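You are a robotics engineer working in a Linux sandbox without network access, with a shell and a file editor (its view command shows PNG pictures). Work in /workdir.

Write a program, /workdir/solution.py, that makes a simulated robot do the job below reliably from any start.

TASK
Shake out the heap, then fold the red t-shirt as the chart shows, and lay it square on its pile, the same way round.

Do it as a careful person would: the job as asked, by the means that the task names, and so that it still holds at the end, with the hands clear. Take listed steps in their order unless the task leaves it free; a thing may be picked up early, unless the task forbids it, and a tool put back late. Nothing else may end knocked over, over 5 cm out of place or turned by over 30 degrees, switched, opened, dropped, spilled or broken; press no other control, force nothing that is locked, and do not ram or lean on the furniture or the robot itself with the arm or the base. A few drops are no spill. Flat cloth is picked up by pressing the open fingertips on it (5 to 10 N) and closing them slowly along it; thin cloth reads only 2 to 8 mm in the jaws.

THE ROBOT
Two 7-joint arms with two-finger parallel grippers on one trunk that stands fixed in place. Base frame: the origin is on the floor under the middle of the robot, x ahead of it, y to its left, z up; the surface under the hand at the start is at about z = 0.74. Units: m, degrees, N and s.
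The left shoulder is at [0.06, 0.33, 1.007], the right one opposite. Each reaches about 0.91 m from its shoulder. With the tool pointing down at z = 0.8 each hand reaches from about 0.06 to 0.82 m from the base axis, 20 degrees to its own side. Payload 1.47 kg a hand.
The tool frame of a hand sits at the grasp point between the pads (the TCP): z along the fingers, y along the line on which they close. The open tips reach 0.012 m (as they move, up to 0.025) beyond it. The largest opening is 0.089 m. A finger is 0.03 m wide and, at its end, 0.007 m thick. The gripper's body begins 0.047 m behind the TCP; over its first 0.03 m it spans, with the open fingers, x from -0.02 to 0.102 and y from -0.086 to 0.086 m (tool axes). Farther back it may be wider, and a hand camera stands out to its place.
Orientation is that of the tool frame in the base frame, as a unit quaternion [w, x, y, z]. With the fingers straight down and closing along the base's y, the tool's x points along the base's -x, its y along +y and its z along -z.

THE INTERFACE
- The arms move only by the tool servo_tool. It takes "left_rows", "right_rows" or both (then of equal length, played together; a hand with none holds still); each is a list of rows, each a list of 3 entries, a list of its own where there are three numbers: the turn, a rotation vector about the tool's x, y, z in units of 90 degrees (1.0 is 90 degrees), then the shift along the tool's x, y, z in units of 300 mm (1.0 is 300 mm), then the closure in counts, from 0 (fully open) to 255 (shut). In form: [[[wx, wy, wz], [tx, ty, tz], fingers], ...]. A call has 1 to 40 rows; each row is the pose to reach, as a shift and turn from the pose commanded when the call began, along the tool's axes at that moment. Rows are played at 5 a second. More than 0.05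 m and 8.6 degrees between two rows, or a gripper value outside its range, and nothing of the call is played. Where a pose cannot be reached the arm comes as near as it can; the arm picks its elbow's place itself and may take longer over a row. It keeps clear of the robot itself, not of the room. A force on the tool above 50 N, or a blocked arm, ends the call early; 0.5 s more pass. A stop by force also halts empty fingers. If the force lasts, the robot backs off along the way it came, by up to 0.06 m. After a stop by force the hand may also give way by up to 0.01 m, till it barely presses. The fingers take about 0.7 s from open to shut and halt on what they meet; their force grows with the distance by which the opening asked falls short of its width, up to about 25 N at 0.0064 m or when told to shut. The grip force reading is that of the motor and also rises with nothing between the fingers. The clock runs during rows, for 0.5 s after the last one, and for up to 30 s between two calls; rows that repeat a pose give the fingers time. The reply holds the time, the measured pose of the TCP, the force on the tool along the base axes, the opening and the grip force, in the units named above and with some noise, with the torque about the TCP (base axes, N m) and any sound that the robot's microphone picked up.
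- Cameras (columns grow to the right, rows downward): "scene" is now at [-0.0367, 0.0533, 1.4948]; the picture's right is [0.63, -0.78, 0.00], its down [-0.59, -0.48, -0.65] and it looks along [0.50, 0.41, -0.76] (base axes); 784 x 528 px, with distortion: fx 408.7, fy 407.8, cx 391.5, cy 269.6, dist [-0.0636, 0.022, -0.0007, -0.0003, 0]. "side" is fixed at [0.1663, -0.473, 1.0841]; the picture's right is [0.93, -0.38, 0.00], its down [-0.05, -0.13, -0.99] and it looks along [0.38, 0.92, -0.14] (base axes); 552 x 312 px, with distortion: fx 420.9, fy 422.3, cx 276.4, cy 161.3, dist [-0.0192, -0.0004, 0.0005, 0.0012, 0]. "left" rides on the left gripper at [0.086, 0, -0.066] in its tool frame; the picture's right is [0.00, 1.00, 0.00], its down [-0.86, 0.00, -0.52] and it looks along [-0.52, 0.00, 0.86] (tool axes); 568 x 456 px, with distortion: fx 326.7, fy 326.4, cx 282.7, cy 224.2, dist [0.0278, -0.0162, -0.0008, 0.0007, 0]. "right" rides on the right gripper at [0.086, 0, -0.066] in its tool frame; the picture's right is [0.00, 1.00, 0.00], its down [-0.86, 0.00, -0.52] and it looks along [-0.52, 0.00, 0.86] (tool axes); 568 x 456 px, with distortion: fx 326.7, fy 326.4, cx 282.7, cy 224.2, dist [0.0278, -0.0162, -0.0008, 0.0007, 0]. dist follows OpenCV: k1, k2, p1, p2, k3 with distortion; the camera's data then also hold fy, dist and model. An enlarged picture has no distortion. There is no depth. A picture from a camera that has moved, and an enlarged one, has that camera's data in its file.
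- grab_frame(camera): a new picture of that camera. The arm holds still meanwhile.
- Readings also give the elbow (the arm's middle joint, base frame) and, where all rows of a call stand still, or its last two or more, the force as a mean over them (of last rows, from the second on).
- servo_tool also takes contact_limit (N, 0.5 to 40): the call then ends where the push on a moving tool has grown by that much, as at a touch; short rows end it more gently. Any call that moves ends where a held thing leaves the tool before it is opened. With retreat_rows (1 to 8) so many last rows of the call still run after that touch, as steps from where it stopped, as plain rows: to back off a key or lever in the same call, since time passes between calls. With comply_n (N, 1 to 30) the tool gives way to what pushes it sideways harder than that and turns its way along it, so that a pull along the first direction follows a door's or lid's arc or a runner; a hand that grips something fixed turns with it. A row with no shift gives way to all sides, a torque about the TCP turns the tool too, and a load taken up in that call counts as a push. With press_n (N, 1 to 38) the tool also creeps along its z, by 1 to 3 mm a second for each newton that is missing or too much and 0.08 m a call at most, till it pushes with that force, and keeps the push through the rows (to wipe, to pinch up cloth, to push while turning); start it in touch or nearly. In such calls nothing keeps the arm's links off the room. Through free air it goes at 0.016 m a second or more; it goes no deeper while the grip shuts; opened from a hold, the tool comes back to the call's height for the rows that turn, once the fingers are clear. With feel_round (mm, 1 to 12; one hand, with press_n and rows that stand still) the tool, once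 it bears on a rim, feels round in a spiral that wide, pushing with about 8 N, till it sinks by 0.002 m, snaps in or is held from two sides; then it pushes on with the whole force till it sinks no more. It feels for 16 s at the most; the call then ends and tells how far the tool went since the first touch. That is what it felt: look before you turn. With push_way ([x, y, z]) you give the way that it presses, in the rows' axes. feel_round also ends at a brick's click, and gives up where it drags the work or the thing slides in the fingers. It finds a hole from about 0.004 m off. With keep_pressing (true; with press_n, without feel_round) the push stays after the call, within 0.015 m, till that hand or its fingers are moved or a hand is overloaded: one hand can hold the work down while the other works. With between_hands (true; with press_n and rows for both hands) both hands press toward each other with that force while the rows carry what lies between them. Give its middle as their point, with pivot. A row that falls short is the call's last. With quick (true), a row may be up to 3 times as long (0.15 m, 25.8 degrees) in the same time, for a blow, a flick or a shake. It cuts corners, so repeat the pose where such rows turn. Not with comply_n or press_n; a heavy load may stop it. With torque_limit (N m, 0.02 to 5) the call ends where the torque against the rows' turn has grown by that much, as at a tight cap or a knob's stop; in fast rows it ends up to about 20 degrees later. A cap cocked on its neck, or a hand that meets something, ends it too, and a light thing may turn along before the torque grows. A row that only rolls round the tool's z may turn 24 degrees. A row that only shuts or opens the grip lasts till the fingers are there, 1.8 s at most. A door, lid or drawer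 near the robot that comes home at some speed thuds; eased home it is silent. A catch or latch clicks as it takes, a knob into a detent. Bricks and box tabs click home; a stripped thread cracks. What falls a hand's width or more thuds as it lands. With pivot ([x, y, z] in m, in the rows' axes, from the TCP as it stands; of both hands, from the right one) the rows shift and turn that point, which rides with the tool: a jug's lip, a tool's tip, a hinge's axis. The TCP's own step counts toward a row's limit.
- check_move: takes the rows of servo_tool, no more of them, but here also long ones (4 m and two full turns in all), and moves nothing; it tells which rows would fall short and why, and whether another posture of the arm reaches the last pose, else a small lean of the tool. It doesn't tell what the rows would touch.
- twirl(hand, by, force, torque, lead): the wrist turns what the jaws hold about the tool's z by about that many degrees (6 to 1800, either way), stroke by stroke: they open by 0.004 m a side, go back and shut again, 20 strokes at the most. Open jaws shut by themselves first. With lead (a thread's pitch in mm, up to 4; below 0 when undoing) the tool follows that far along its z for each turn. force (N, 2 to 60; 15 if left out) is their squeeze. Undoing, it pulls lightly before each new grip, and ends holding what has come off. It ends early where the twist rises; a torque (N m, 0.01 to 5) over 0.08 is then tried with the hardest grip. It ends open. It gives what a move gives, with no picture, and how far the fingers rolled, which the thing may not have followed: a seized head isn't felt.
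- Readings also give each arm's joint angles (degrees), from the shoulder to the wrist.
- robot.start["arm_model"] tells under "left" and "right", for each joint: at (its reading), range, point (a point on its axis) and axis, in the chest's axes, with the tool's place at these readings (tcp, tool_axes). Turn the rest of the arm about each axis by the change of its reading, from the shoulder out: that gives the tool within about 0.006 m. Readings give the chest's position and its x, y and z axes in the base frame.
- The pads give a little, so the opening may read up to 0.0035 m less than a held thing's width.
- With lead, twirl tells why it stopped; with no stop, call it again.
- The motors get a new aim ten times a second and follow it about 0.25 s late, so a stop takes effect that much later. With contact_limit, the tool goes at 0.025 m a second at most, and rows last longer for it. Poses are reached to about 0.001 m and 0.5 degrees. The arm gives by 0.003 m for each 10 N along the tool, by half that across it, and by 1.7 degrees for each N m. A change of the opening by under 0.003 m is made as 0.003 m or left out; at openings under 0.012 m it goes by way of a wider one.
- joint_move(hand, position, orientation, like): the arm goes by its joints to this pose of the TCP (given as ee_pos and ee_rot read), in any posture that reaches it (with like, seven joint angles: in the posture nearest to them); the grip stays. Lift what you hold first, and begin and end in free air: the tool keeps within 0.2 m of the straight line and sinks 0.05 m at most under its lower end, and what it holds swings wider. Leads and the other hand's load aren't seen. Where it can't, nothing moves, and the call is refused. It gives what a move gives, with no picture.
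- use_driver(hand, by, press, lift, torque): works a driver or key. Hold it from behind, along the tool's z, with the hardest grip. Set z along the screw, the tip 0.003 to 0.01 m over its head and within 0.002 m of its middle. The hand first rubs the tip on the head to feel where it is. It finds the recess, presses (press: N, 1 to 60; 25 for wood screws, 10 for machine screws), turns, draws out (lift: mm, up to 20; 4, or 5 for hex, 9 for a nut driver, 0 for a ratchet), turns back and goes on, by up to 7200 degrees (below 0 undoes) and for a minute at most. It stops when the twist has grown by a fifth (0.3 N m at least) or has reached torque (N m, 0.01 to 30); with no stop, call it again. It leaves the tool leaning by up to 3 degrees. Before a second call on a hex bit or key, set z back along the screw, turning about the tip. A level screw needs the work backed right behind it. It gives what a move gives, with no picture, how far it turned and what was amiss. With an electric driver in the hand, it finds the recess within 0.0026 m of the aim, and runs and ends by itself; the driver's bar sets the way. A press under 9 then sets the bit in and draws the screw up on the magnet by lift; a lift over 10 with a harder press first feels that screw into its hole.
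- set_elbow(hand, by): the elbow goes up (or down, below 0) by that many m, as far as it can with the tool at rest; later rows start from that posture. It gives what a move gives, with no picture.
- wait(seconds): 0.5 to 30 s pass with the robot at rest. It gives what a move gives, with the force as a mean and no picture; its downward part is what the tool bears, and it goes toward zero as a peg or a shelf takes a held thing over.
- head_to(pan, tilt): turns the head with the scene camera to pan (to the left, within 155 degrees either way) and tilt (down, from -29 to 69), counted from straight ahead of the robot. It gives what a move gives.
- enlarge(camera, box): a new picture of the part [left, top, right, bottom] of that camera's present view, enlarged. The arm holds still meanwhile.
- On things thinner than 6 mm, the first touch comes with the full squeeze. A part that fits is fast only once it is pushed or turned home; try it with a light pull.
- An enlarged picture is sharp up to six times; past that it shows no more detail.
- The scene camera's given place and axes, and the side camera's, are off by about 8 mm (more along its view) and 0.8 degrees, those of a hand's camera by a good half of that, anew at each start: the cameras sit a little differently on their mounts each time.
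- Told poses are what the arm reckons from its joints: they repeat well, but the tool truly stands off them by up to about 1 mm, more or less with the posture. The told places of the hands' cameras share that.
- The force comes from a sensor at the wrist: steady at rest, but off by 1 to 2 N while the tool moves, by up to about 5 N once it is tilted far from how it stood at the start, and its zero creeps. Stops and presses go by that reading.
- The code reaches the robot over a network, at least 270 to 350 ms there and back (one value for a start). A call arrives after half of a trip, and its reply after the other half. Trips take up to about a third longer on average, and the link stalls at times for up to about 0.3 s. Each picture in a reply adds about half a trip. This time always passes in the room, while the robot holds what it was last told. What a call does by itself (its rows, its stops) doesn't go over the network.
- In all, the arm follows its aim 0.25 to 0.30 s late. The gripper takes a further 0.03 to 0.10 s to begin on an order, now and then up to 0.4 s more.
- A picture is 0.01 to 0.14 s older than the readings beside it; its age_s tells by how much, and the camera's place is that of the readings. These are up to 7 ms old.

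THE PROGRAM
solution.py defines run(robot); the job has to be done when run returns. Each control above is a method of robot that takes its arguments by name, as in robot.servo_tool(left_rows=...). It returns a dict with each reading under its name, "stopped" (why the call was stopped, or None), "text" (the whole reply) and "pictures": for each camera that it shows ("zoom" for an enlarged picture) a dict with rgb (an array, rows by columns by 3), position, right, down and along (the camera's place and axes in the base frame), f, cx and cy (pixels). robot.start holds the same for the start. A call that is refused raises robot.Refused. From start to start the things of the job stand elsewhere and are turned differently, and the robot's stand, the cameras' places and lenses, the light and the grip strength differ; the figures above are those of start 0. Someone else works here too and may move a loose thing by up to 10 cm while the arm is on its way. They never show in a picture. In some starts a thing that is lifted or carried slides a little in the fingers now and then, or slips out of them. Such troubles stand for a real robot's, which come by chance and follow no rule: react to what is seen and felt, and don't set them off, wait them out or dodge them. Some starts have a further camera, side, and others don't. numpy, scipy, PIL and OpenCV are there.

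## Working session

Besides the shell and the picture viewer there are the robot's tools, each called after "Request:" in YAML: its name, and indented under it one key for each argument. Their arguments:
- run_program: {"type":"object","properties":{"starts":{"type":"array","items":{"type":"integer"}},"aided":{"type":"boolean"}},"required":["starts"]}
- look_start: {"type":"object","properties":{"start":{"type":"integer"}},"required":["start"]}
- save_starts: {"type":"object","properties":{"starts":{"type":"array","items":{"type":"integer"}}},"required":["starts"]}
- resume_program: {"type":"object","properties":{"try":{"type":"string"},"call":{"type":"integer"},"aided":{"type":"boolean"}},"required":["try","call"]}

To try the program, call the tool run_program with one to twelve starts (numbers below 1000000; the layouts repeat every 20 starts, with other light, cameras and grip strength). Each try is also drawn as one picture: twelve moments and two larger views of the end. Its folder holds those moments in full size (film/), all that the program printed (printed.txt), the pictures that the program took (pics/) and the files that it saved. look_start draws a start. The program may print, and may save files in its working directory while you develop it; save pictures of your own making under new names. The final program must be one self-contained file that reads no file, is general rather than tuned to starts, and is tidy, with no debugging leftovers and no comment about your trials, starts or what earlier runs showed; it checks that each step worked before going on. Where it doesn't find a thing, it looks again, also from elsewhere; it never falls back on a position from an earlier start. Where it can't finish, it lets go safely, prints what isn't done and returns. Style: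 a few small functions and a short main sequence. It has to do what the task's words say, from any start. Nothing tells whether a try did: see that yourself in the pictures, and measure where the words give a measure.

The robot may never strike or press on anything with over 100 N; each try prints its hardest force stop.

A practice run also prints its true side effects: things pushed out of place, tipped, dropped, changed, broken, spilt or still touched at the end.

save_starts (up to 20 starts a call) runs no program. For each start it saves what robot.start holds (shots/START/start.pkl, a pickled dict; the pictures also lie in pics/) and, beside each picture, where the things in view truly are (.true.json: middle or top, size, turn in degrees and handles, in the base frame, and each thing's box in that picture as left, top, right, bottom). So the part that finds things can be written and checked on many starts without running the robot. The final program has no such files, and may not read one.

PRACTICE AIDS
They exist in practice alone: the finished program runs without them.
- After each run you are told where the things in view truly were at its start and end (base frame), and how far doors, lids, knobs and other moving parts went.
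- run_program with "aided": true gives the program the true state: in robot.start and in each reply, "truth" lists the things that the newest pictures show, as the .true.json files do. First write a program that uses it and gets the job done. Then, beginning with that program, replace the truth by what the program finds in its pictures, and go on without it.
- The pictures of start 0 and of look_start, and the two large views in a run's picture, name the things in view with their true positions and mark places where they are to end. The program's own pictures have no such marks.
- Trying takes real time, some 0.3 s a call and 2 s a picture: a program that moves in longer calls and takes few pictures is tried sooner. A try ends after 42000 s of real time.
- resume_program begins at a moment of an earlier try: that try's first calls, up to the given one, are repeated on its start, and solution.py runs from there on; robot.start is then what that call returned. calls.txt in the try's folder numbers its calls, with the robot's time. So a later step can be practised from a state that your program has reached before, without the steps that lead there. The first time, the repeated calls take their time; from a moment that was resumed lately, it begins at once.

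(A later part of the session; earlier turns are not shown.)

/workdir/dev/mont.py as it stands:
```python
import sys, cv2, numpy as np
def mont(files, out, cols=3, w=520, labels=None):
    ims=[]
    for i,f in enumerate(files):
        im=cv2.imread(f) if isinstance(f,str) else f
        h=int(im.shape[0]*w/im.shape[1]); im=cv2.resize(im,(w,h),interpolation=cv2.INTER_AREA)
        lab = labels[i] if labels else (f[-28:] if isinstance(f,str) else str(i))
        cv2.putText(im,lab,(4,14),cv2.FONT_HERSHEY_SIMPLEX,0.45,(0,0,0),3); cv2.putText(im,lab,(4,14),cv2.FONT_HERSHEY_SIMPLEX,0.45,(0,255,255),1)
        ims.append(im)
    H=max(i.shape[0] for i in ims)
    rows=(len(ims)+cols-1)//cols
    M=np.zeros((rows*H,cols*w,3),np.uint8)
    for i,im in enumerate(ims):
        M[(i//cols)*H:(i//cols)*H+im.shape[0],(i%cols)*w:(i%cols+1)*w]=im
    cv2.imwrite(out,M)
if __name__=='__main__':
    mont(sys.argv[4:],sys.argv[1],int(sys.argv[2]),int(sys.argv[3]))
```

View /workdir/dev/m1.png

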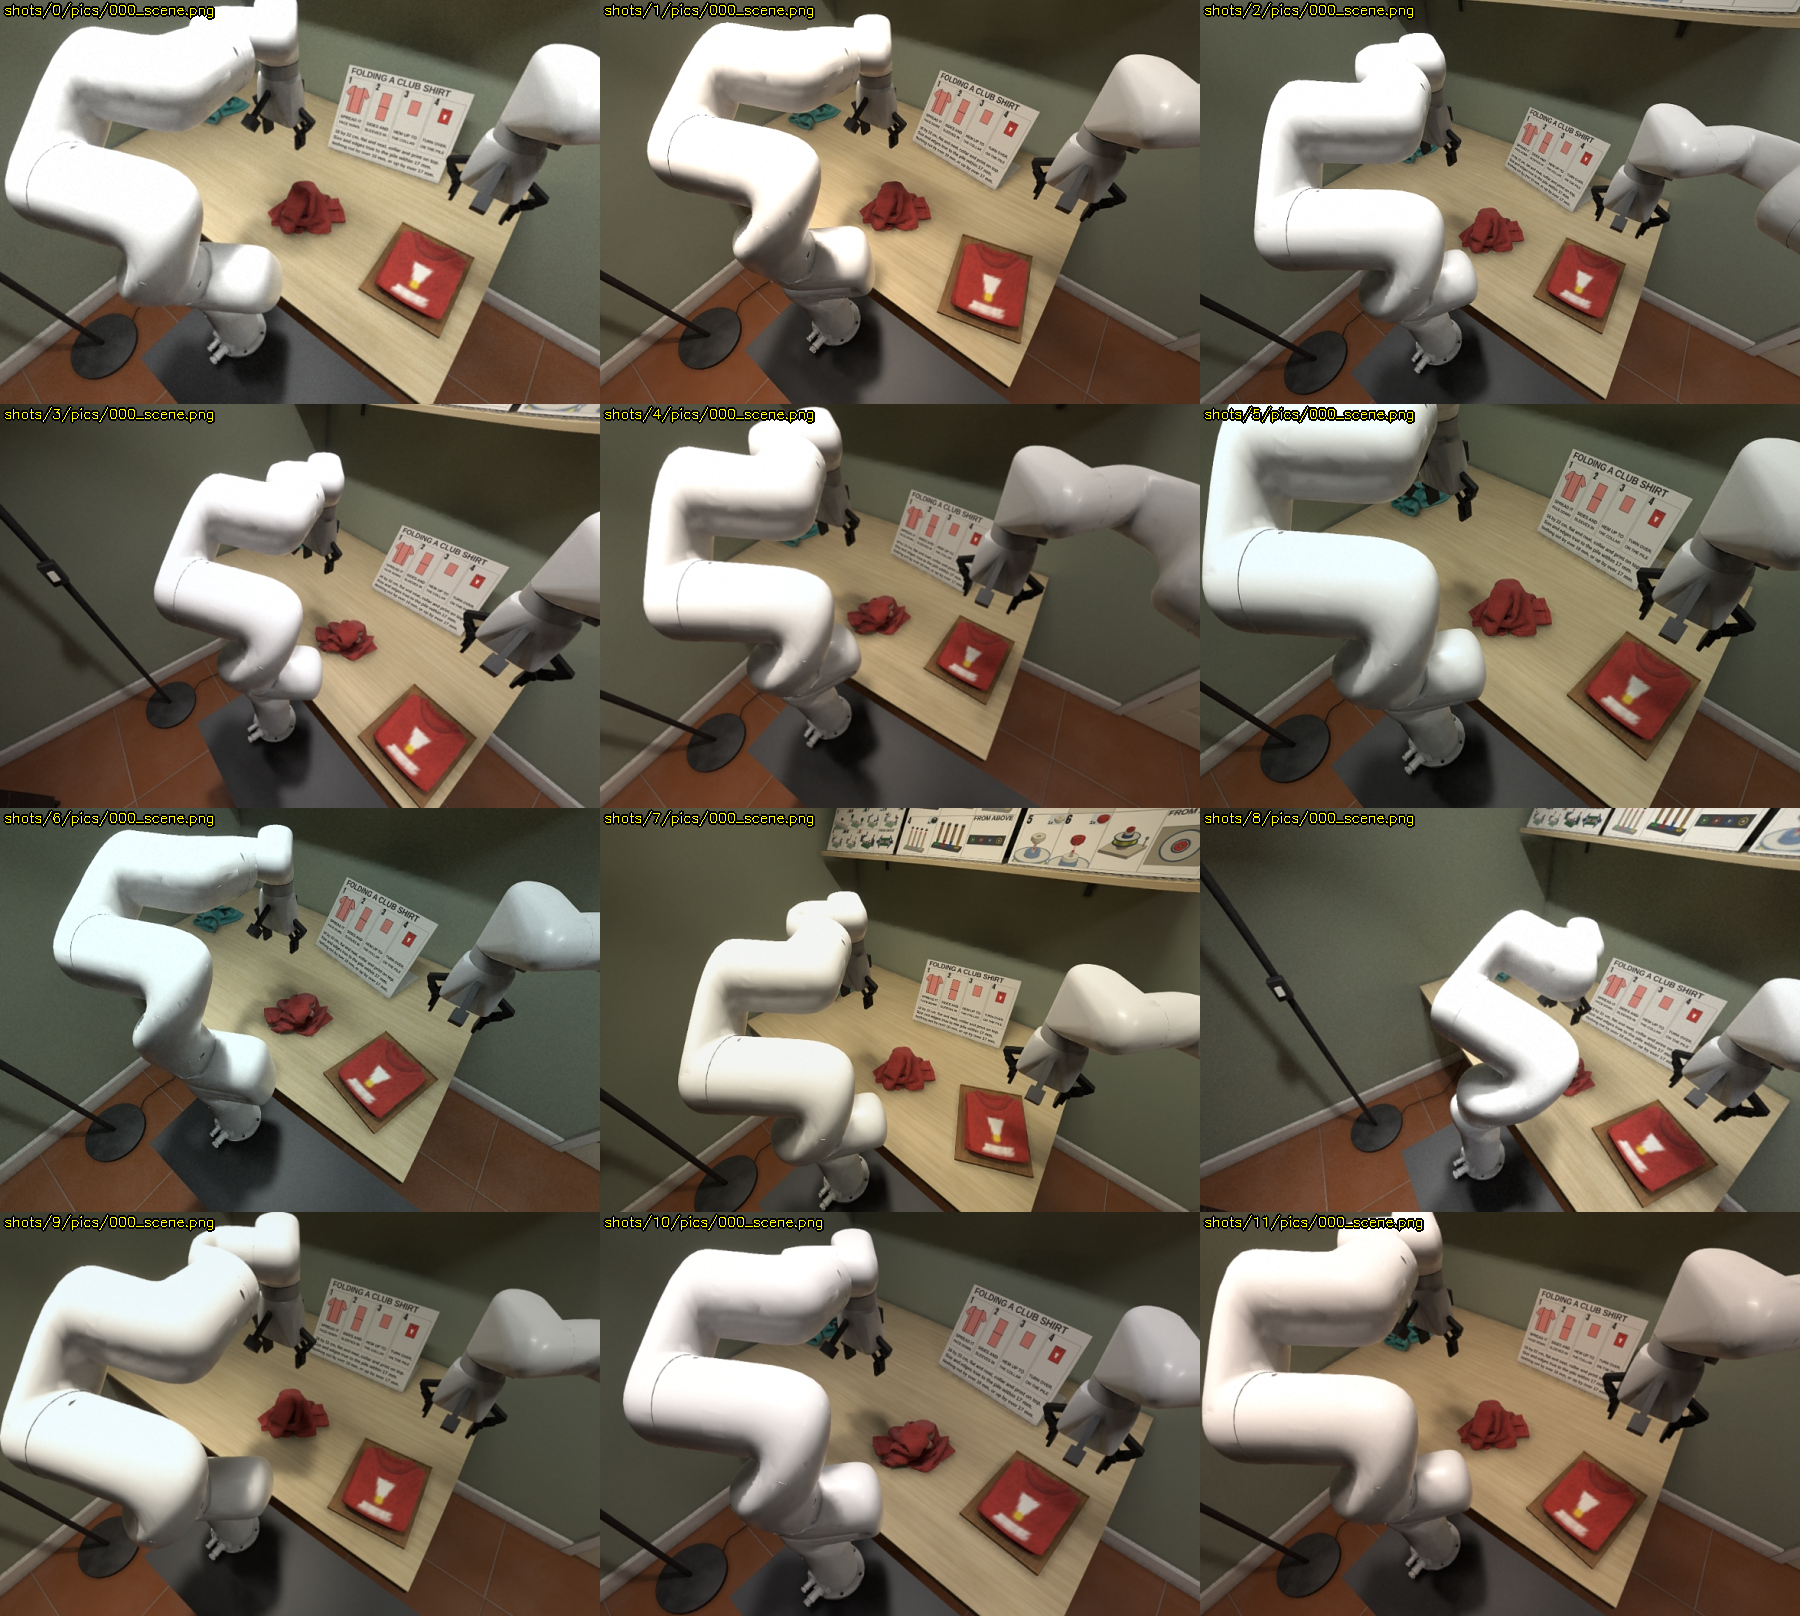

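View /workdir/dev/m2.png

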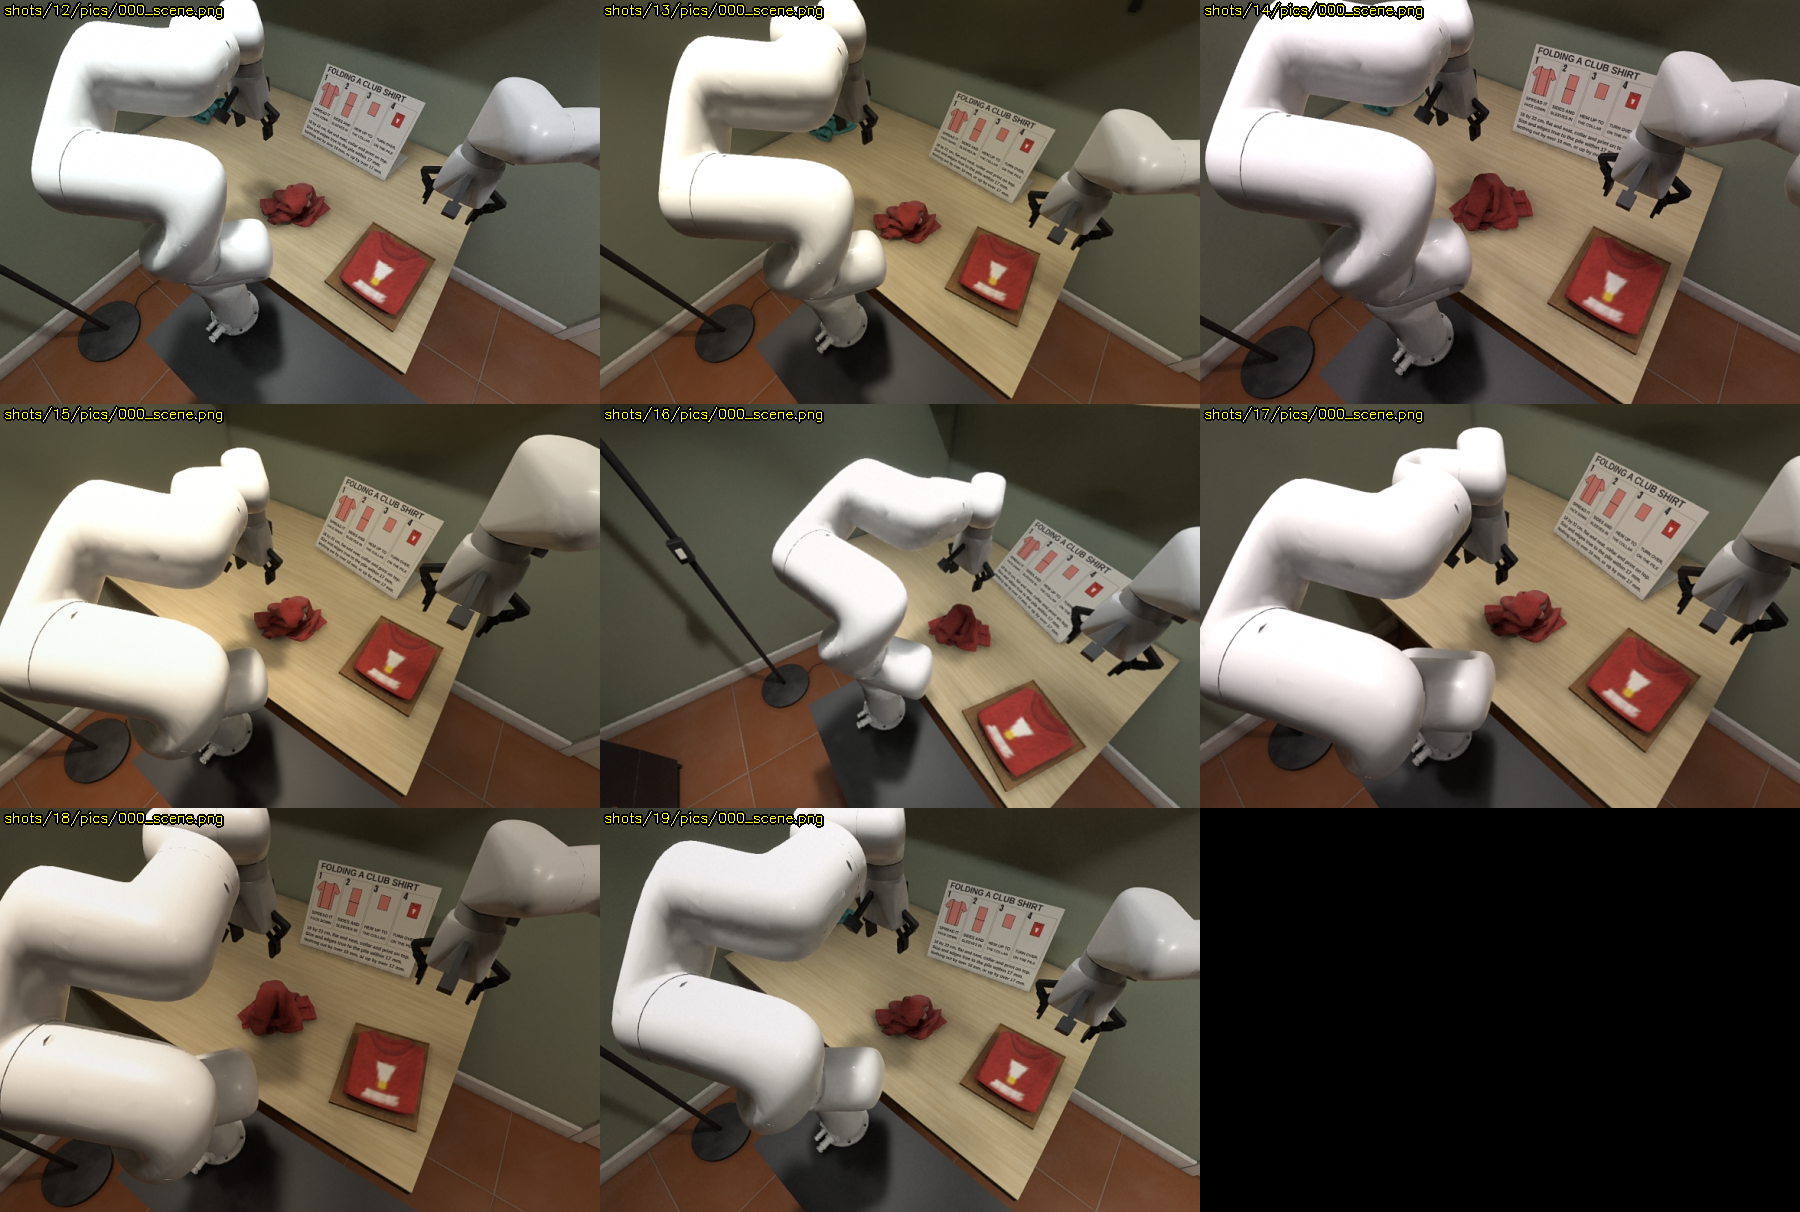

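```bash
cd /workdir; python3 -c "
import pickle,json,glob
for i in range(20):
    s=pickle.load(open(f'shots/{i}/start.pkl','rb'))
    th={}
    for f in glob.glob(f'shots/{i}/pics/*.true.json'):
        for t in json.load(open(f))['things']:
            th[(t['name'],tuple(t.get('centre',[])))]=t
    print(i,s['left_ee_pos'],s['right_ee_pos'],s['head pan, tilt'],list(s['pictures']),s['pictures']['scene']['position'],s['pictures']['scene']['f'],s['pictures']['left']['f'], s['chest position'])
    for k,t in sorted(th.items()):
        print('    ',t['name'],t.get('centre'),t.get('size'),t.get('yaw'),t.get('foot_top_z'),t.get('top_z'),t.get('lies_open'))
"
```

```text
0 [0.3899, 0.455, 1.0655] [0.462, 0.03, 1.0606] [39.2, 49.6] ['scene', 'right', 'left', 'side'] [-0.0367  0.0533  1.4948] 408.7 326.7 [-0.0001, 0.0001, 1.0071]
     folded red t-shirt [0.465, 0.06, 0.779] [0.189, 0.229, 0.021] -86.0 [0.769, 0.79] None None
     folded red t-shirt [0.477, 0.066, 0.758] [0.189, 0.229, 0.021] -89.0 [0.746, 0.77] None None
     red t-shirt [0.443, 0.434, 0.772] None None None 0.851 0.2
     shirt board [0.47, 0.065, 0.746] [0.22, 0.27, 0.012] -87.0 [0.74, 0.752] None None
1 [0.4393, 0.4784, 1.0408] [0.4626, 0.0111, 1.0683] [36.9, 50.0] ['scene', 'right', 'left', 'side'] [-0.0351  0.0503  1.4941] 372.5 326.7 [0.0002, -0.0002, 1.0068]
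     folded red t-shirt [0.392, 0.055, 0.779] [0.189, 0.229, 0.021] -74.0 [0.769, 0.79] None None
     folded red t-shirt [0.402, 0.066, 0.758] [0.189, 0.229, 0.021] -77.0 [0.746, 0.77] None None
     red t-shirt [0.443, 0.434, 0.772] None None None 0.851 0.2
     shirt board [0.396, 0.06, 0.746] [0.22, 0.27, 0.012] -75.0 [0.74, 0.752] None None
2 [0.3562, 0.533, 1.1127] [0.4598, 0.054, 1.0436] [34.8, 44.8] ['scene', 'right', 'left', 'side'] [-0.0291  0.0507  1.5018] 337.1 326.7 [0.0, -0.0002, 1.007]
     folded red t-shirt [0.457, 0.074, 0.779] [0.189, 0.229, 0.021] -86.0 [0.769, 0.79] None None
     folded red t-shirt [0.469, 0.08, 0.758] [0.189, 0.229, 0.021] -89.0 [0.746, 0.77] None None
     red t-shirt [0.443, 0.434, 0.772] None None None 0.851 0.2
     shirt board [0.462, 0.079, 0.746] [0.22, 0.27, 0.012] -88.0 [0.74, 0.752] None None
3 [0.3687, 0.524, 1.0768] [0.3898, 0.0415, 1.11] [52.7, 46.6] ['scene', 'right', 'left', 'side'] [-0.0492  0.0693  1.4991] 325.5 326.7 [0.0002, -0.0001, 1.0072]
     folded red t-shirt [0.352, 0.03, 0.779] [0.189, 0.229, 0.021] -89.0 [0.769, 0.79] None None
     folded red t-shirt [0.362, 0.034, 0.758] [0.189, 0.229, 0.021] -92.0 [0.746, 0.77] None None
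     red t-shirt [0.437, 0.416, 0.772] None None None 0.851 0.2
     shirt board [0.358, 0.035, 0.746] [0.22, 0.27, 0.012] -90.0 [0.74, 0.752] None None
4 [0.3942, 0.5019, 1.1053] [0.3855, 0.0688, 1.1079] [32.4, 50.3] ['scene', 'right', 'left', 'side'] [-0.0316  0.0446  1.4936] 327.9 326.7 [-0.0002, -0.0001, 1.0071]
     folded red t-shirt [0.466, 0.052, 0.779] [0.189, 0.229, 0.021] -91.0 [0.769, 0.79] None None
     folded red t-shirt [0.476, 0.054, 0.758] [0.189, 0.229, 0.021] -94.0 [0.746, 0.77] None None
     red t-shirt [0.437, 0.416, 0.772] None None None 0.851 0.2
     shirt board [0.471, 0.057, 0.746] [0.22, 0.27, 0.012] -93.0 [0.74, 0.752] None None
5 [0.3609, 0.5366, 1.1058] [0.3883, 0.0507, 1.072] [40.6, 49.9] ['scene', 'right', 'left', 'side'] [-0.0384  0.0546  1.4942] 427.0 326.7 [0.0001, -0.0001, 1.0071]
     folded red t-shirt [0.455, 0.039, 0.779] [0.189, 0.229, 0.021] -94.0 [0.769, 0.79] None None
     folded red t-shirt [0.465, 0.039, 0.758] [0.189, 0.229, 0.021] -97.0 [0.746, 0.77] None None
     red t-shirt [0.443, 0.434, 0.772] None None None 0.851 0.2
     shirt board [0.46, 0.044, 0.746] [0.22, 0.27, 0.012] -95.0 [0.74, 0.752] None None
6 [0.4407, 0.4849, 1.0316] [0.4631, 0.0078, 1.0475] [38.1, 50.7] ['scene', 'right', 'left', 'side'] [-0.0366  0.0513  1.4931] 362.3 326.7 [0.0, 0.0, 1.0069]
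     folded red t-shirt [0.403, 0.077, 0.779] [0.189, 0.229, 0.021] -106.0 [0.769, 0.79] None None
     folded red t-shirt [0.413, 0.078, 0.758] [0.189, 0.229, 0.021] -108.0 [0.746, 0.77] None None
     red t-shirt [0.437, 0.416, 0.772] None None None 0.851 0.2
     shirt board [0.41, 0.08, 0.746] [0.22, 0.27, 0.012] -107.0 [0.74, 0.752] None None
7 [0.3447, 0.5318, 1.1124] [0.3899, 0.0314, 1.0672] [40.9, 38.7] ['scene', 'right', 'left', 'side'] [-0.0309  0.0616  1.5117] 319.8 326.7 [-0.0, 0.0001, 1.0069]
     folded red t-shirt [0.456, 0.071, 0.779] [0.189, 0.229, 0.021] -63.0 [0.769, 0.79] None None
     folded red t-shirt [0.463, 0.076, 0.758] [0.189, 0.229, 0.021] -66.0 [0.746, 0.77] None None
     red t-shirt [0.443, 0.434, 0.772] None None None 0.851 0.2
     shirt board [0.458, 0.078, 0.746] [0.22, 0.27, 0.012] -65.0 [0.74, 0.752] None None
8 [0.437, 0.4698, 1.0083] [0.4552, 0.0844, 1.0348] [56.7, 40.1] ['scene', 'right', 'left', 'side'] [-0.0509  0.0777  1.5094] 327.7 326.7 [0.0003, -0.0001, 1.0069]
     folded red t-shirt [0.482, 0.077, 0.779] [0.189, 0.229, 0.021] -101.0 [0.769, 0.79] None None
     folded red t-shirt [0.491, 0.075, 0.758] [0.189, 0.229, 0.021] -104.0 [0.746, 0.77] None None
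     red t-shirt [0.437, 0.416, 0.772] None None None 0.851 0.2
     shirt board [0.488, 0.081, 0.746] [0.22, 0.27, 0.012] -102.0 [0.74, 0.752] None None
9 [0.3772, 0.4017, 1.0779] [0.4625, 0.016, 1.025] [36.1, 50.2] ['scene', 'right', 'left', 'side'] [-0.0345  0.0493  1.4938] 373.2 326.7 [0.0, 0.0001, 1.0069]
     folded red t-shirt [0.391, 0.067, 0.779] [0.189, 0.229, 0.021] -83.0 [0.769, 0.79] None None
     folded red t-shirt [0.402, 0.077, 0.758] [0.189, 0.229, 0.021] -85.0 [0.746, 0.77] None None
     red t-shirt [0.443, 0.434, 0.772] None None None 0.851 0.2
     shirt board [0.395, 0.072, 0.746] [0.22, 0.27, 0.012] -84.0 [0.74, 0.752] None None
10 [0.3888, 0.5323, 1.0323] [0.4599, 0.0491, 1.0183] [40.3, 47.0] ['scene', 'right', 'left', 'side'] [-0.0358  0.0561  1.4985] 432.7 326.7 [0.0001, -0.0002, 1.0069]
     folded red t-shirt [0.474, 0.076, 0.779] [0.189, 0.229, 0.021] -92.0 [0.769, 0.79] None None
     folded red t-shirt [0.484, 0.077, 0.758] [0.189, 0.229, 0.021] -95.0 [0.746, 0.77] None None
     red t-shirt [0.437, 0.416, 0.772] None None None 0.851 0.2
     shirt board [0.48, 0.081, 0.746] [0.22, 0.27, 0.012] -94.0 [0.74, 0.752] None None
11 [0.366, 0.525, 1.0956] [0.389, 0.0453, 1.0983] [35.1, 49.4] ['scene', 'right', 'left', 'side'] [-0.0329  0.0484  1.4949] 371.1 326.7 [-0.0002, 0.0002, 1.0071]
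     folded red t-shirt [0.381, 0.058, 0.779] [0.189, 0.229, 0.021] -99.0 [0.769, 0.79] None None
     folded red t-shirt [0.39, 0.055, 0.758] [0.189, 0.229, 0.021] -102.0 [0.746, 0.77] None None
     red t-shirt [0.443, 0.434, 0.772] None None None 0.851 0.2
     shirt board [0.386, 0.062, 0.746] [0.22, 0.27, 0.012] -101.0 [0.74, 0.752] None None
12 [0.3856, 0.5089, 1.0617] [0.4627, 0.0088, 1.0235] [36.0, 50.5] ['scene', 'right', 'left', 'side'] [-0.0347  0.0489  1.4934] 368.8 326.7 [-0.0, -0.0, 1.0071]
     folded red t-shirt [0.395, 0.065, 0.779] [0.189, 0.229, 0.021] -92.0 [0.769, 0.79] None None
     folded red t-shirt [0.405, 0.066, 0.758] [0.189, 0.229, 0.021] -95.0 [0.746, 0.77] None None
     red t-shirt [0.437, 0.416, 0.772] None None None 0.851 0.2
     shirt board [0.4, 0.069, 0.746] [0.22, 0.27, 0.012] -93.0 [0.74, 0.752] None None
13 [0.3537, 0.5339, 1.1123] [0.4626, 0.0163, 1.014] [40.8, 48.7] ['scene', 'right', 'left', 'side'] [-0.0377  0.0555  1.4959] 349.1 326.7 [0.0001, -0.0, 1.0072]
     folded red t-shirt [0.464, 0.084, 0.779] [0.189, 0.229, 0.021] -80.0 [0.769, 0.79] None None
     folded red t-shirt [0.475, 0.096, 0.758] [0.189, 0.229, 0.021] -83.0 [0.746, 0.77] None None
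     red t-shirt [0.437, 0.416, 0.772] None None None 0.851 0.2
     shirt board [0.468, 0.089, 0.746] [0.22, 0.27, 0.012] -82.0 [0.74, 0.752] None None
14 [0.4116, 0.4905, 1.0323] [0.4542, 0.0881, 1.0066] [35.4, 50.0] ['scene', 'right', 'left', 'side'] [-0.0338  0.0486  1.4941] 430.4 326.7 [-0.0001, 0.0, 1.007]
     folded red t-shirt [0.419, 0.039, 0.779] [0.189, 0.229, 0.021] -87.0 [0.769, 0.79] None None
     folded red t-shirt [0.43, 0.044, 0.758] [0.189, 0.229, 0.021] -90.0 [0.746, 0.77] None None
     red t-shirt [0.443, 0.434, 0.772] None None None 0.851 0.2
     shirt board [0.424, 0.044, 0.746] [0.22, 0.27, 0.012] -88.0 [0.74, 0.752] None None
15 [0.349, 0.4554, 1.01] [0.3914, 0.0109, 1.1093] [36.3, 49.6] ['scene', 'right', 'left', 'side'] [-0.0342  0.0499  1.4947] 375.2 326.7 [-0.0001, -0.0002, 1.0069]
     folded red t-shirt [0.495, 0.071, 0.779] [0.189, 0.229, 0.021] -90.0 [0.769, 0.79] None None
     folded red t-shirt [0.505, 0.074, 0.758] [0.189, 0.229, 0.021] -93.0 [0.746, 0.77] None None
     red t-shirt [0.437, 0.416, 0.772] None None None 0.851 0.2
     shirt board [0.501, 0.076, 0.746] [0.22, 0.27, 0.012] -91.0 [0.74, 0.752] None None
16 [0.4111, 0.44, 1.0195] [0.455, 0.0838, 1.0435] [56.7, 47.6] ['scene', 'right', 'left', 'side'] [-0.0547  0.0721  1.4975] 321.9 326.7 [-0.0, 0.0, 1.0071]
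     folded red t-shirt [0.357, 0.061, 0.779] [0.189, 0.229, 0.021] -100.0 [0.769, 0.79] None None
     folded red t-shirt [0.366, 0.058, 0.758] [0.189, 0.229, 0.021] -103.0 [0.746, 0.77] None None
     red t-shirt [0.443, 0.434, 0.772] None None None 0.851 0.2
     shirt board [0.363, 0.064, 0.746] [0.22, 0.27, 0.012] -101.0 [0.74, 0.752] None None
17 [0.3214, 0.4474, 1.0052] [0.4617, 0.0297, 1.0503] [43.6, 50.6] ['scene', 'right', 'left', 'side'] [-0.0418  0.0573  1.4933] 434.7 326.7 [0.0001, 0.0, 1.0069]
     folded red t-shirt [0.468, 0.071, 0.779] [0.189, 0.229, 0.021] -92.0 [0.769, 0.79] None None
     folded red t-shirt [0.478, 0.073, 0.758] [0.189, 0.229, 0.021] -94.0 [0.746, 0.77] None None
     red t-shirt [0.437, 0.416, 0.772] None None None 0.851 0.2
     shirt board [0.473, 0.076, 0.746] [0.22, 0.27, 0.012] -93.0 [0.74, 0.752] None None
18 [0.3551, 0.3989, 1.0898] [0.4617, 0.0289, 1.0706] [32.8, 50.4] ['scene', 'right', 'left', 'side'] [-0.032   0.0451  1.4935] 410.3 326.7 [0.0001, 0.0001, 1.0071]
     folded red t-shirt [0.426, 0.069, 0.779] [0.189, 0.229, 0.021] -77.0 [0.769, 0.79] None None
     folded red t-shirt [0.437, 0.081, 0.758] [0.189, 0.229, 0.021] -80.0 [0.746, 0.77] None None
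     red t-shirt [0.443, 0.434, 0.772] None None None 0.851 0.2
     shirt board [0.43, 0.074, 0.746] [0.22, 0.27, 0.012] -78.0 [0.74, 0.752] None None
19 [0.3615, 0.4357, 1.101] [0.4616, 0.0272, 1.0217] [40.4, 50.1] ['scene', 'right', 'left', 'side'] [-0.0383  0.0542  1.494 ] 369.3 326.7 [-0.0001, -0.0001, 1.007]
     folded red t-shirt [0.482, 0.055, 0.779] [0.189, 0.229, 0.021] -86.0 [0.769, 0.79] None None
     folded red t-shirt [0.495, 0.062, 0.758] [0.189, 0.229, 0.021] -88.0 [0.746, 0.77] None None
     red t-shirt [0.437, 0.416, 0.772] None None None 0.851 0.2
     shirt board [0.487, 0.06, 0.746] [0.22, 0.27, 0.012] -87.0 [0.74, 0.752] None None
```

```bash
cd /workdir; cat > dev/lib.py <<'E'
import numpy as np, cv2
from scipy.spatial.transform import Rotation as Rot, Slerp

def quat_mat(q):
    return Rot.from_quat([q[1], q[2], q[3], q[0]]).as_matrix()
def mat_quat(R):
    q = Rot.from_matrix(R).as_quat(); return [float(q[3]), float(q[0]), float(q[1]), float(q[2])]
DOWN = np.diag([-1., 1., -1.])
def Rz(d): return Rot.from_euler('z', d, degrees=True).as_matrix()
def Rax(ax, d):
    ax = np.array(ax, float); return Rot.from_rotvec(ax / np.linalg.norm(ax) * np.radians(d)).as_matrix()
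def down(yaw=0): return Rz(yaw) @ DOWN

class Bot:
    def __init__(s, robot):
        s.r = robot; s.last = robot.start
        s.p = {h: np.array(robot.start[h + '_ee_pos']) for h in ('left', 'right')}
        s.R = {h: quat_mat(robot.start[h + '_ee_rot']) for h in ('left', 'right')}
        s.g = {h: 0 if robot.start[h + '_opening'] > 0.08 else (255 if robot.start[h + '_opening'] < 0.015 else int(255*(1-robot.start[h + '_opening']/0.089))) for h in ('left', 'right')}
    def sync(s, hands=('left', 'right')):
        for h in hands:
            s.p[h] = np.array(s.last[h + '_ee_pos']); s.R[h] = quat_mat(s.last[h + '_ee_rot'])
    def play(s, tr, **kw):
        n = max(len(t) for t in tr.values())
        tr = {h: list(t) + [t[-1]] * (n - len(t)) for h, t in tr.items()}
        for i in range(0, n, 40):
            args = {}
            for h, t in tr.items():
                args[h + '_rows'] = [[(Rot.from_matrix(s.R[h].T @ R).as_rotvec() / (np.pi / 2)).tolist(),
                                      (s.R[h].T @ (p - s.p[h]) / 0.3).tolist(), int(round(g))] for p, R, g in t[i:i + 40]]
            s.last = s.r.servo_tool(**args, **kw)
            for h, t in tr.items():
                s.p[h], s.R[h], s.g[h] = t[i:i + 40][-1]
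                err = np.linalg.norm(s.p[h] - s.last[h + '_ee_pos'])
                if err > 0.004 and not kw.get('press_n') and not s.last['stopped']: print('  short', h, round(err, 4), s.last['text'][:300].replace('\n', '|'))
            if s.last['stopped'] or kw.get('press_n'):
                if s.last['stopped']: print('  stopped:', s.last['stopped'])
                s.sync(tr.keys())
                if s.last['stopped']: break
        return s.last
    def line(s, a, b, n):
        sl = Slerp([0, 1], Rot.from_matrix([a[1], b[1]]))
        return [(a[0] + (b[0] - a[0]) * k / n, sl(k / n).as_matrix(), a[2] + (b[2] - a[2]) * k / n) for k in range(1, n + 1)]
    def go(s, *legs, step=0.045, turn=8.0, hold=0, **kw):
        """legs: dict hand->(p,R,g) with None for unchanged"""
        hands = sorted({h for l in legs for h in l if h in s.p})
        cur = {h: (s.p[h], s.R[h], s.g[h]) for h in hands}; tr = {h: [] for h in hands}
        for l in legs:
            tg = {}
            for h in hands:
                t = tuple(l.get(h, ())) + (None,) * 3
                tg[h] = (cur[h][0] if t[0] is None else np.array(t[0], float), cur[h][1] if t[1] is None else t[1], cur[h][2] if t[2] is None else t[2])
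            n = max(max(np.linalg.norm(tg[h][0] - cur[h][0]) / l.get('step', step), np.degrees(Rot.from_matrix(cur[h][1].T @ tg[h][1]).magnitude()) / turn) for h in hands)
            n = max(int(np.ceil(n)), l.get('n', 1))
            for h in hands: tr[h] += s.line(cur[h], tg[h], n)
            cur = tg
        for h in hands: tr[h] += [tr[h][-1]] * hold
        return s.play(tr, **kw)
    def show(s, tag=''):
        l = s.last
        print(tag, 't', l['time'], *[f"| {h} p{l[h+'_ee_pos']} F{l[h+'_ft_force']} o{l[h+'_opening']} gf{l[h+'_grip_force']} q{l[h+'_joint angles']}" for h in ('left', 'right')])
        if 'truth' in l:
            for t in l['truth']:
                if t['name'] == 'red t-shirt': print('   truth', t)
E
cat > dev/mk.sh <<'E'
#!/bin/bash
cat /workdir/dev/lib.py "$@" > /workdir/solution.py
E
chmod +x dev/mk.sh
cat > dev/e1.py <<'E'
import time
def run(robot):
    b = Bot(robot)
    t0=time.time()
    robot.enlarge(camera='scene', box=[420,75,630,245])
    r=b.go({'left':([0.25,0.75,1.15],down(60)), 'right':([0.4,-0.25,1.1],down(0))})
    print(r['text']); print(r.keys(), r['pictures'].keys(), time.time()-t0)
    r=robot.head_to(pan=40,tilt=48); print(r['pictures'].keys(), time.time()-t0)
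    robot.grab_frame(camera='scene'); print(time.time()-t0)
    robot.grab_frame(camera='left')
    r=b.go({'left':([0.40,0.5,1.3],Rax([0,1,0],25)@down(0))}); b.show(); print(time.time()-t0)
    robot.grab_frame(camera='left')
    r=robot.wait(seconds=5); print(r['text'],time.time()-t0)
E
dev/mk.sh dev/e1.py
```

```text
(no output)
```

Request:
run_program:
  starts: [0]
  aided: true

```text
start 0: the program ran to its end; ended at 15 s after 8 calls; force stops 0; side effects: none; picture: runs/002_start0/film.png
truly, at the start (base frame, m): red t-shirt middle [0.443, 0.434, 0.772], its own corners (two of the hem, then the upper outer ends) [[0.364, 0.43, 0.741], [0.436, 0.439, 0.741], [0.492, 0.336, 0.741], [0.388, 0.511, 0.741]], the middle of its top edge [0.527, 0.412, 0.745], 20% lying open; folded red t-shirt middle [0.465, 0.06, 0.779], turned -86.0 degrees; folded red t-shirt middle [0.477, 0.066, 0.758], turned -89.0 degrees; shirt board middle [0.47, 0.065, 0.746], turned -87.0 degrees
truly, at the end (base frame, m): red t-shirt middle [0.443, 0.434, 0.772], its own corners (two of the hem, then the upper outer ends) [[0.364, 0.43, 0.741], [0.436, 0.439, 0.741], [0.492, 0.336, 0.741], [0.388, 0.511, 0.741]], the middle of its top edge [0.527, 0.412, 0.745], 20% lying open
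0.0]
right joints allow a turn about the tool's z of: [360.0, -10.0]
chest position: [-0.0001, 0.0001, 1.0071]
chest axes: [[1.0, 0.0, 0.0], [0.0, 1.0, 0.0], [0.0, 0.0, 1.0]]
head pan, tilt: [39.2, 49.6]
dict_keys(['stopped', 'text', 'time', 'left_ee_pos', 'left_ee_rot', 'left_ft_force', 'left_torque', 'left_opening', 'left_grip_force', 'left_joint angles', 'left_elbow', 'right_ee_pos', 'right_ee_rot', 'right_ft_force', 'right_torque', 'right_opening', 'right_grip_force', 'right_joint angles', 'right_elbow', "left joints allow a turn about the tool's z of", "right joints allow a turn about the tool's z of", 'chest position', 'chest axes', 'head pan, tilt', 'truth', 'pictures']) dict_keys([]) 9.423075675964355
dict_keys([]) 11.932191371917725
13.896095752716064
  short left 0.0568 time: 8.7|left_ee_pos: [0.3739, 0.5433, 1.2741]|left_ee_rot: [-0.18, -0.093, 0.979, 0.001]|left_ft_force: [0.2, -0.4, 0.7]|left_torque: [0.07, -0.02, -0.03]|left_opening: 0.0889|left_grip_force: 0.1|left_joint angles: [-28.3, 27.7, 4.8, 20.7, -17.7, 150.4, 153.2]|left_elbow: [0.2231, 0.4129, 1.2421]
 t 8.7 | left p[0.3739, 0.5433, 1.2741] F[0.2, -0.4, 0.7] o0.0889 gf0.1 q[-28.3, 27.7, 4.8, 20.7, -17.7, 150.4, 153.2] | right p[0.3999, -0.25, 1.1003] F[0.2, 0.0, -0.1] o0.0889 gf0.0 q[21.5, -24.8, -6.3, 118.9, -2.6, 85.7, -164.0]
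   truth {'name': 'red t-shirt', 'centre': [0.443, 0.434, 0.772], 'corners': [[0.342, 0.485, 0.744], [0.491, 0.317, 0.748], [0.541, 0.39, 0.742], [0.372, 0.534, 0.744]], 'top_z': 0.851, 'own_corners': [[0.364, 0.43, 0.741], [0.436, 0.439, 0.741], [0.492, 0.336, 0.741], [0.388, 0.511, 0.741]], 'lies_open': 0.2, 'neck': [0.527, 0.412, 0.745]}
23.49632740020752
time: 15.0
left_ee_pos: [0.374, 0.5432, 1.2739]
left_ee_rot: [-0.18, -0.093, 0.979, 0.001]
left_ft_force: [0.1, -0.4, 0.6]
left_mean force: [0.19, -0.44, 0.64]
left_torque: [0.06, -0.02, -0.03]
left_opening: 0.0889
left_grip_force: 0.1
left_joint angles: [-28.2, 27.7, 4.8, 20.7, -17.7, 150.4, 153.3]
left_elbow: [0.2229, 0.4119, 1.2419]
right_ee_pos: [0.3998, -0.25, 1.1002]
right_ee_rot: [0.0, 0.0, 1.0, 0.0]
right_ft_force: [0.0, 0.1, 0.1]
right_mean force: [0.11, 0.01, 0.02]
right_torque: [-0.01, 0.01, 0.0]
right_opening: 0.0889
right_grip_force: 0.0
right_joint angles: [21.5, -24.8, -6.3, 118.9, -2.6, 85.7, -164.0]
right_elbow: [-0.0079, -0.363, 1.295]
chest position: [-0.0001, 0.0001, 1.0071]
chest axes: [[1.0, 0.0, 0.0], [0.0, 1.0, 0.0], [0.0, 0.0, 1.0]]
head pan, tilt: [40.0, 48.1] 36.24836230278015
```

```bash
cd /workdir; ls -R runs/002_start0; cat runs/002_start0/calls.txt; python3 dev/mont.py dev/m1.png 2 800 runs/002_start0/pics/*.png
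```

```text
runs/002_start0:
calls.txt
film
film.png
pics
printed.txt
solution.py

runs/002_start0/film:
00_0s.png
01_0s.png
02_5s.png
03_5s.png
04_5s.png
05_5s.png
06_15s.png
07_15s.png
08_15s.png
09_15s.png
10_15s.png
11_15s.png

runs/002_start0/pics:
000_left.json
000_left.png
000_right.json
000_right.png
000_scene.json
000_scene.png
000_side.json
000_side.png
001_zoom.json
001_zoom.png
004_scene.json
004_scene.png
005_left.json
005_left.png
007_left.json
007_left.png
1 0.2 s enlarge
2 3.6 s servo_tool
3 4.9 s head_to
4 5.2 s grab_frame
5 5.7 s grab_frame
6 8.7 s servo_tool
7 9.0 s grab_frame
8 15.0 s wait
```

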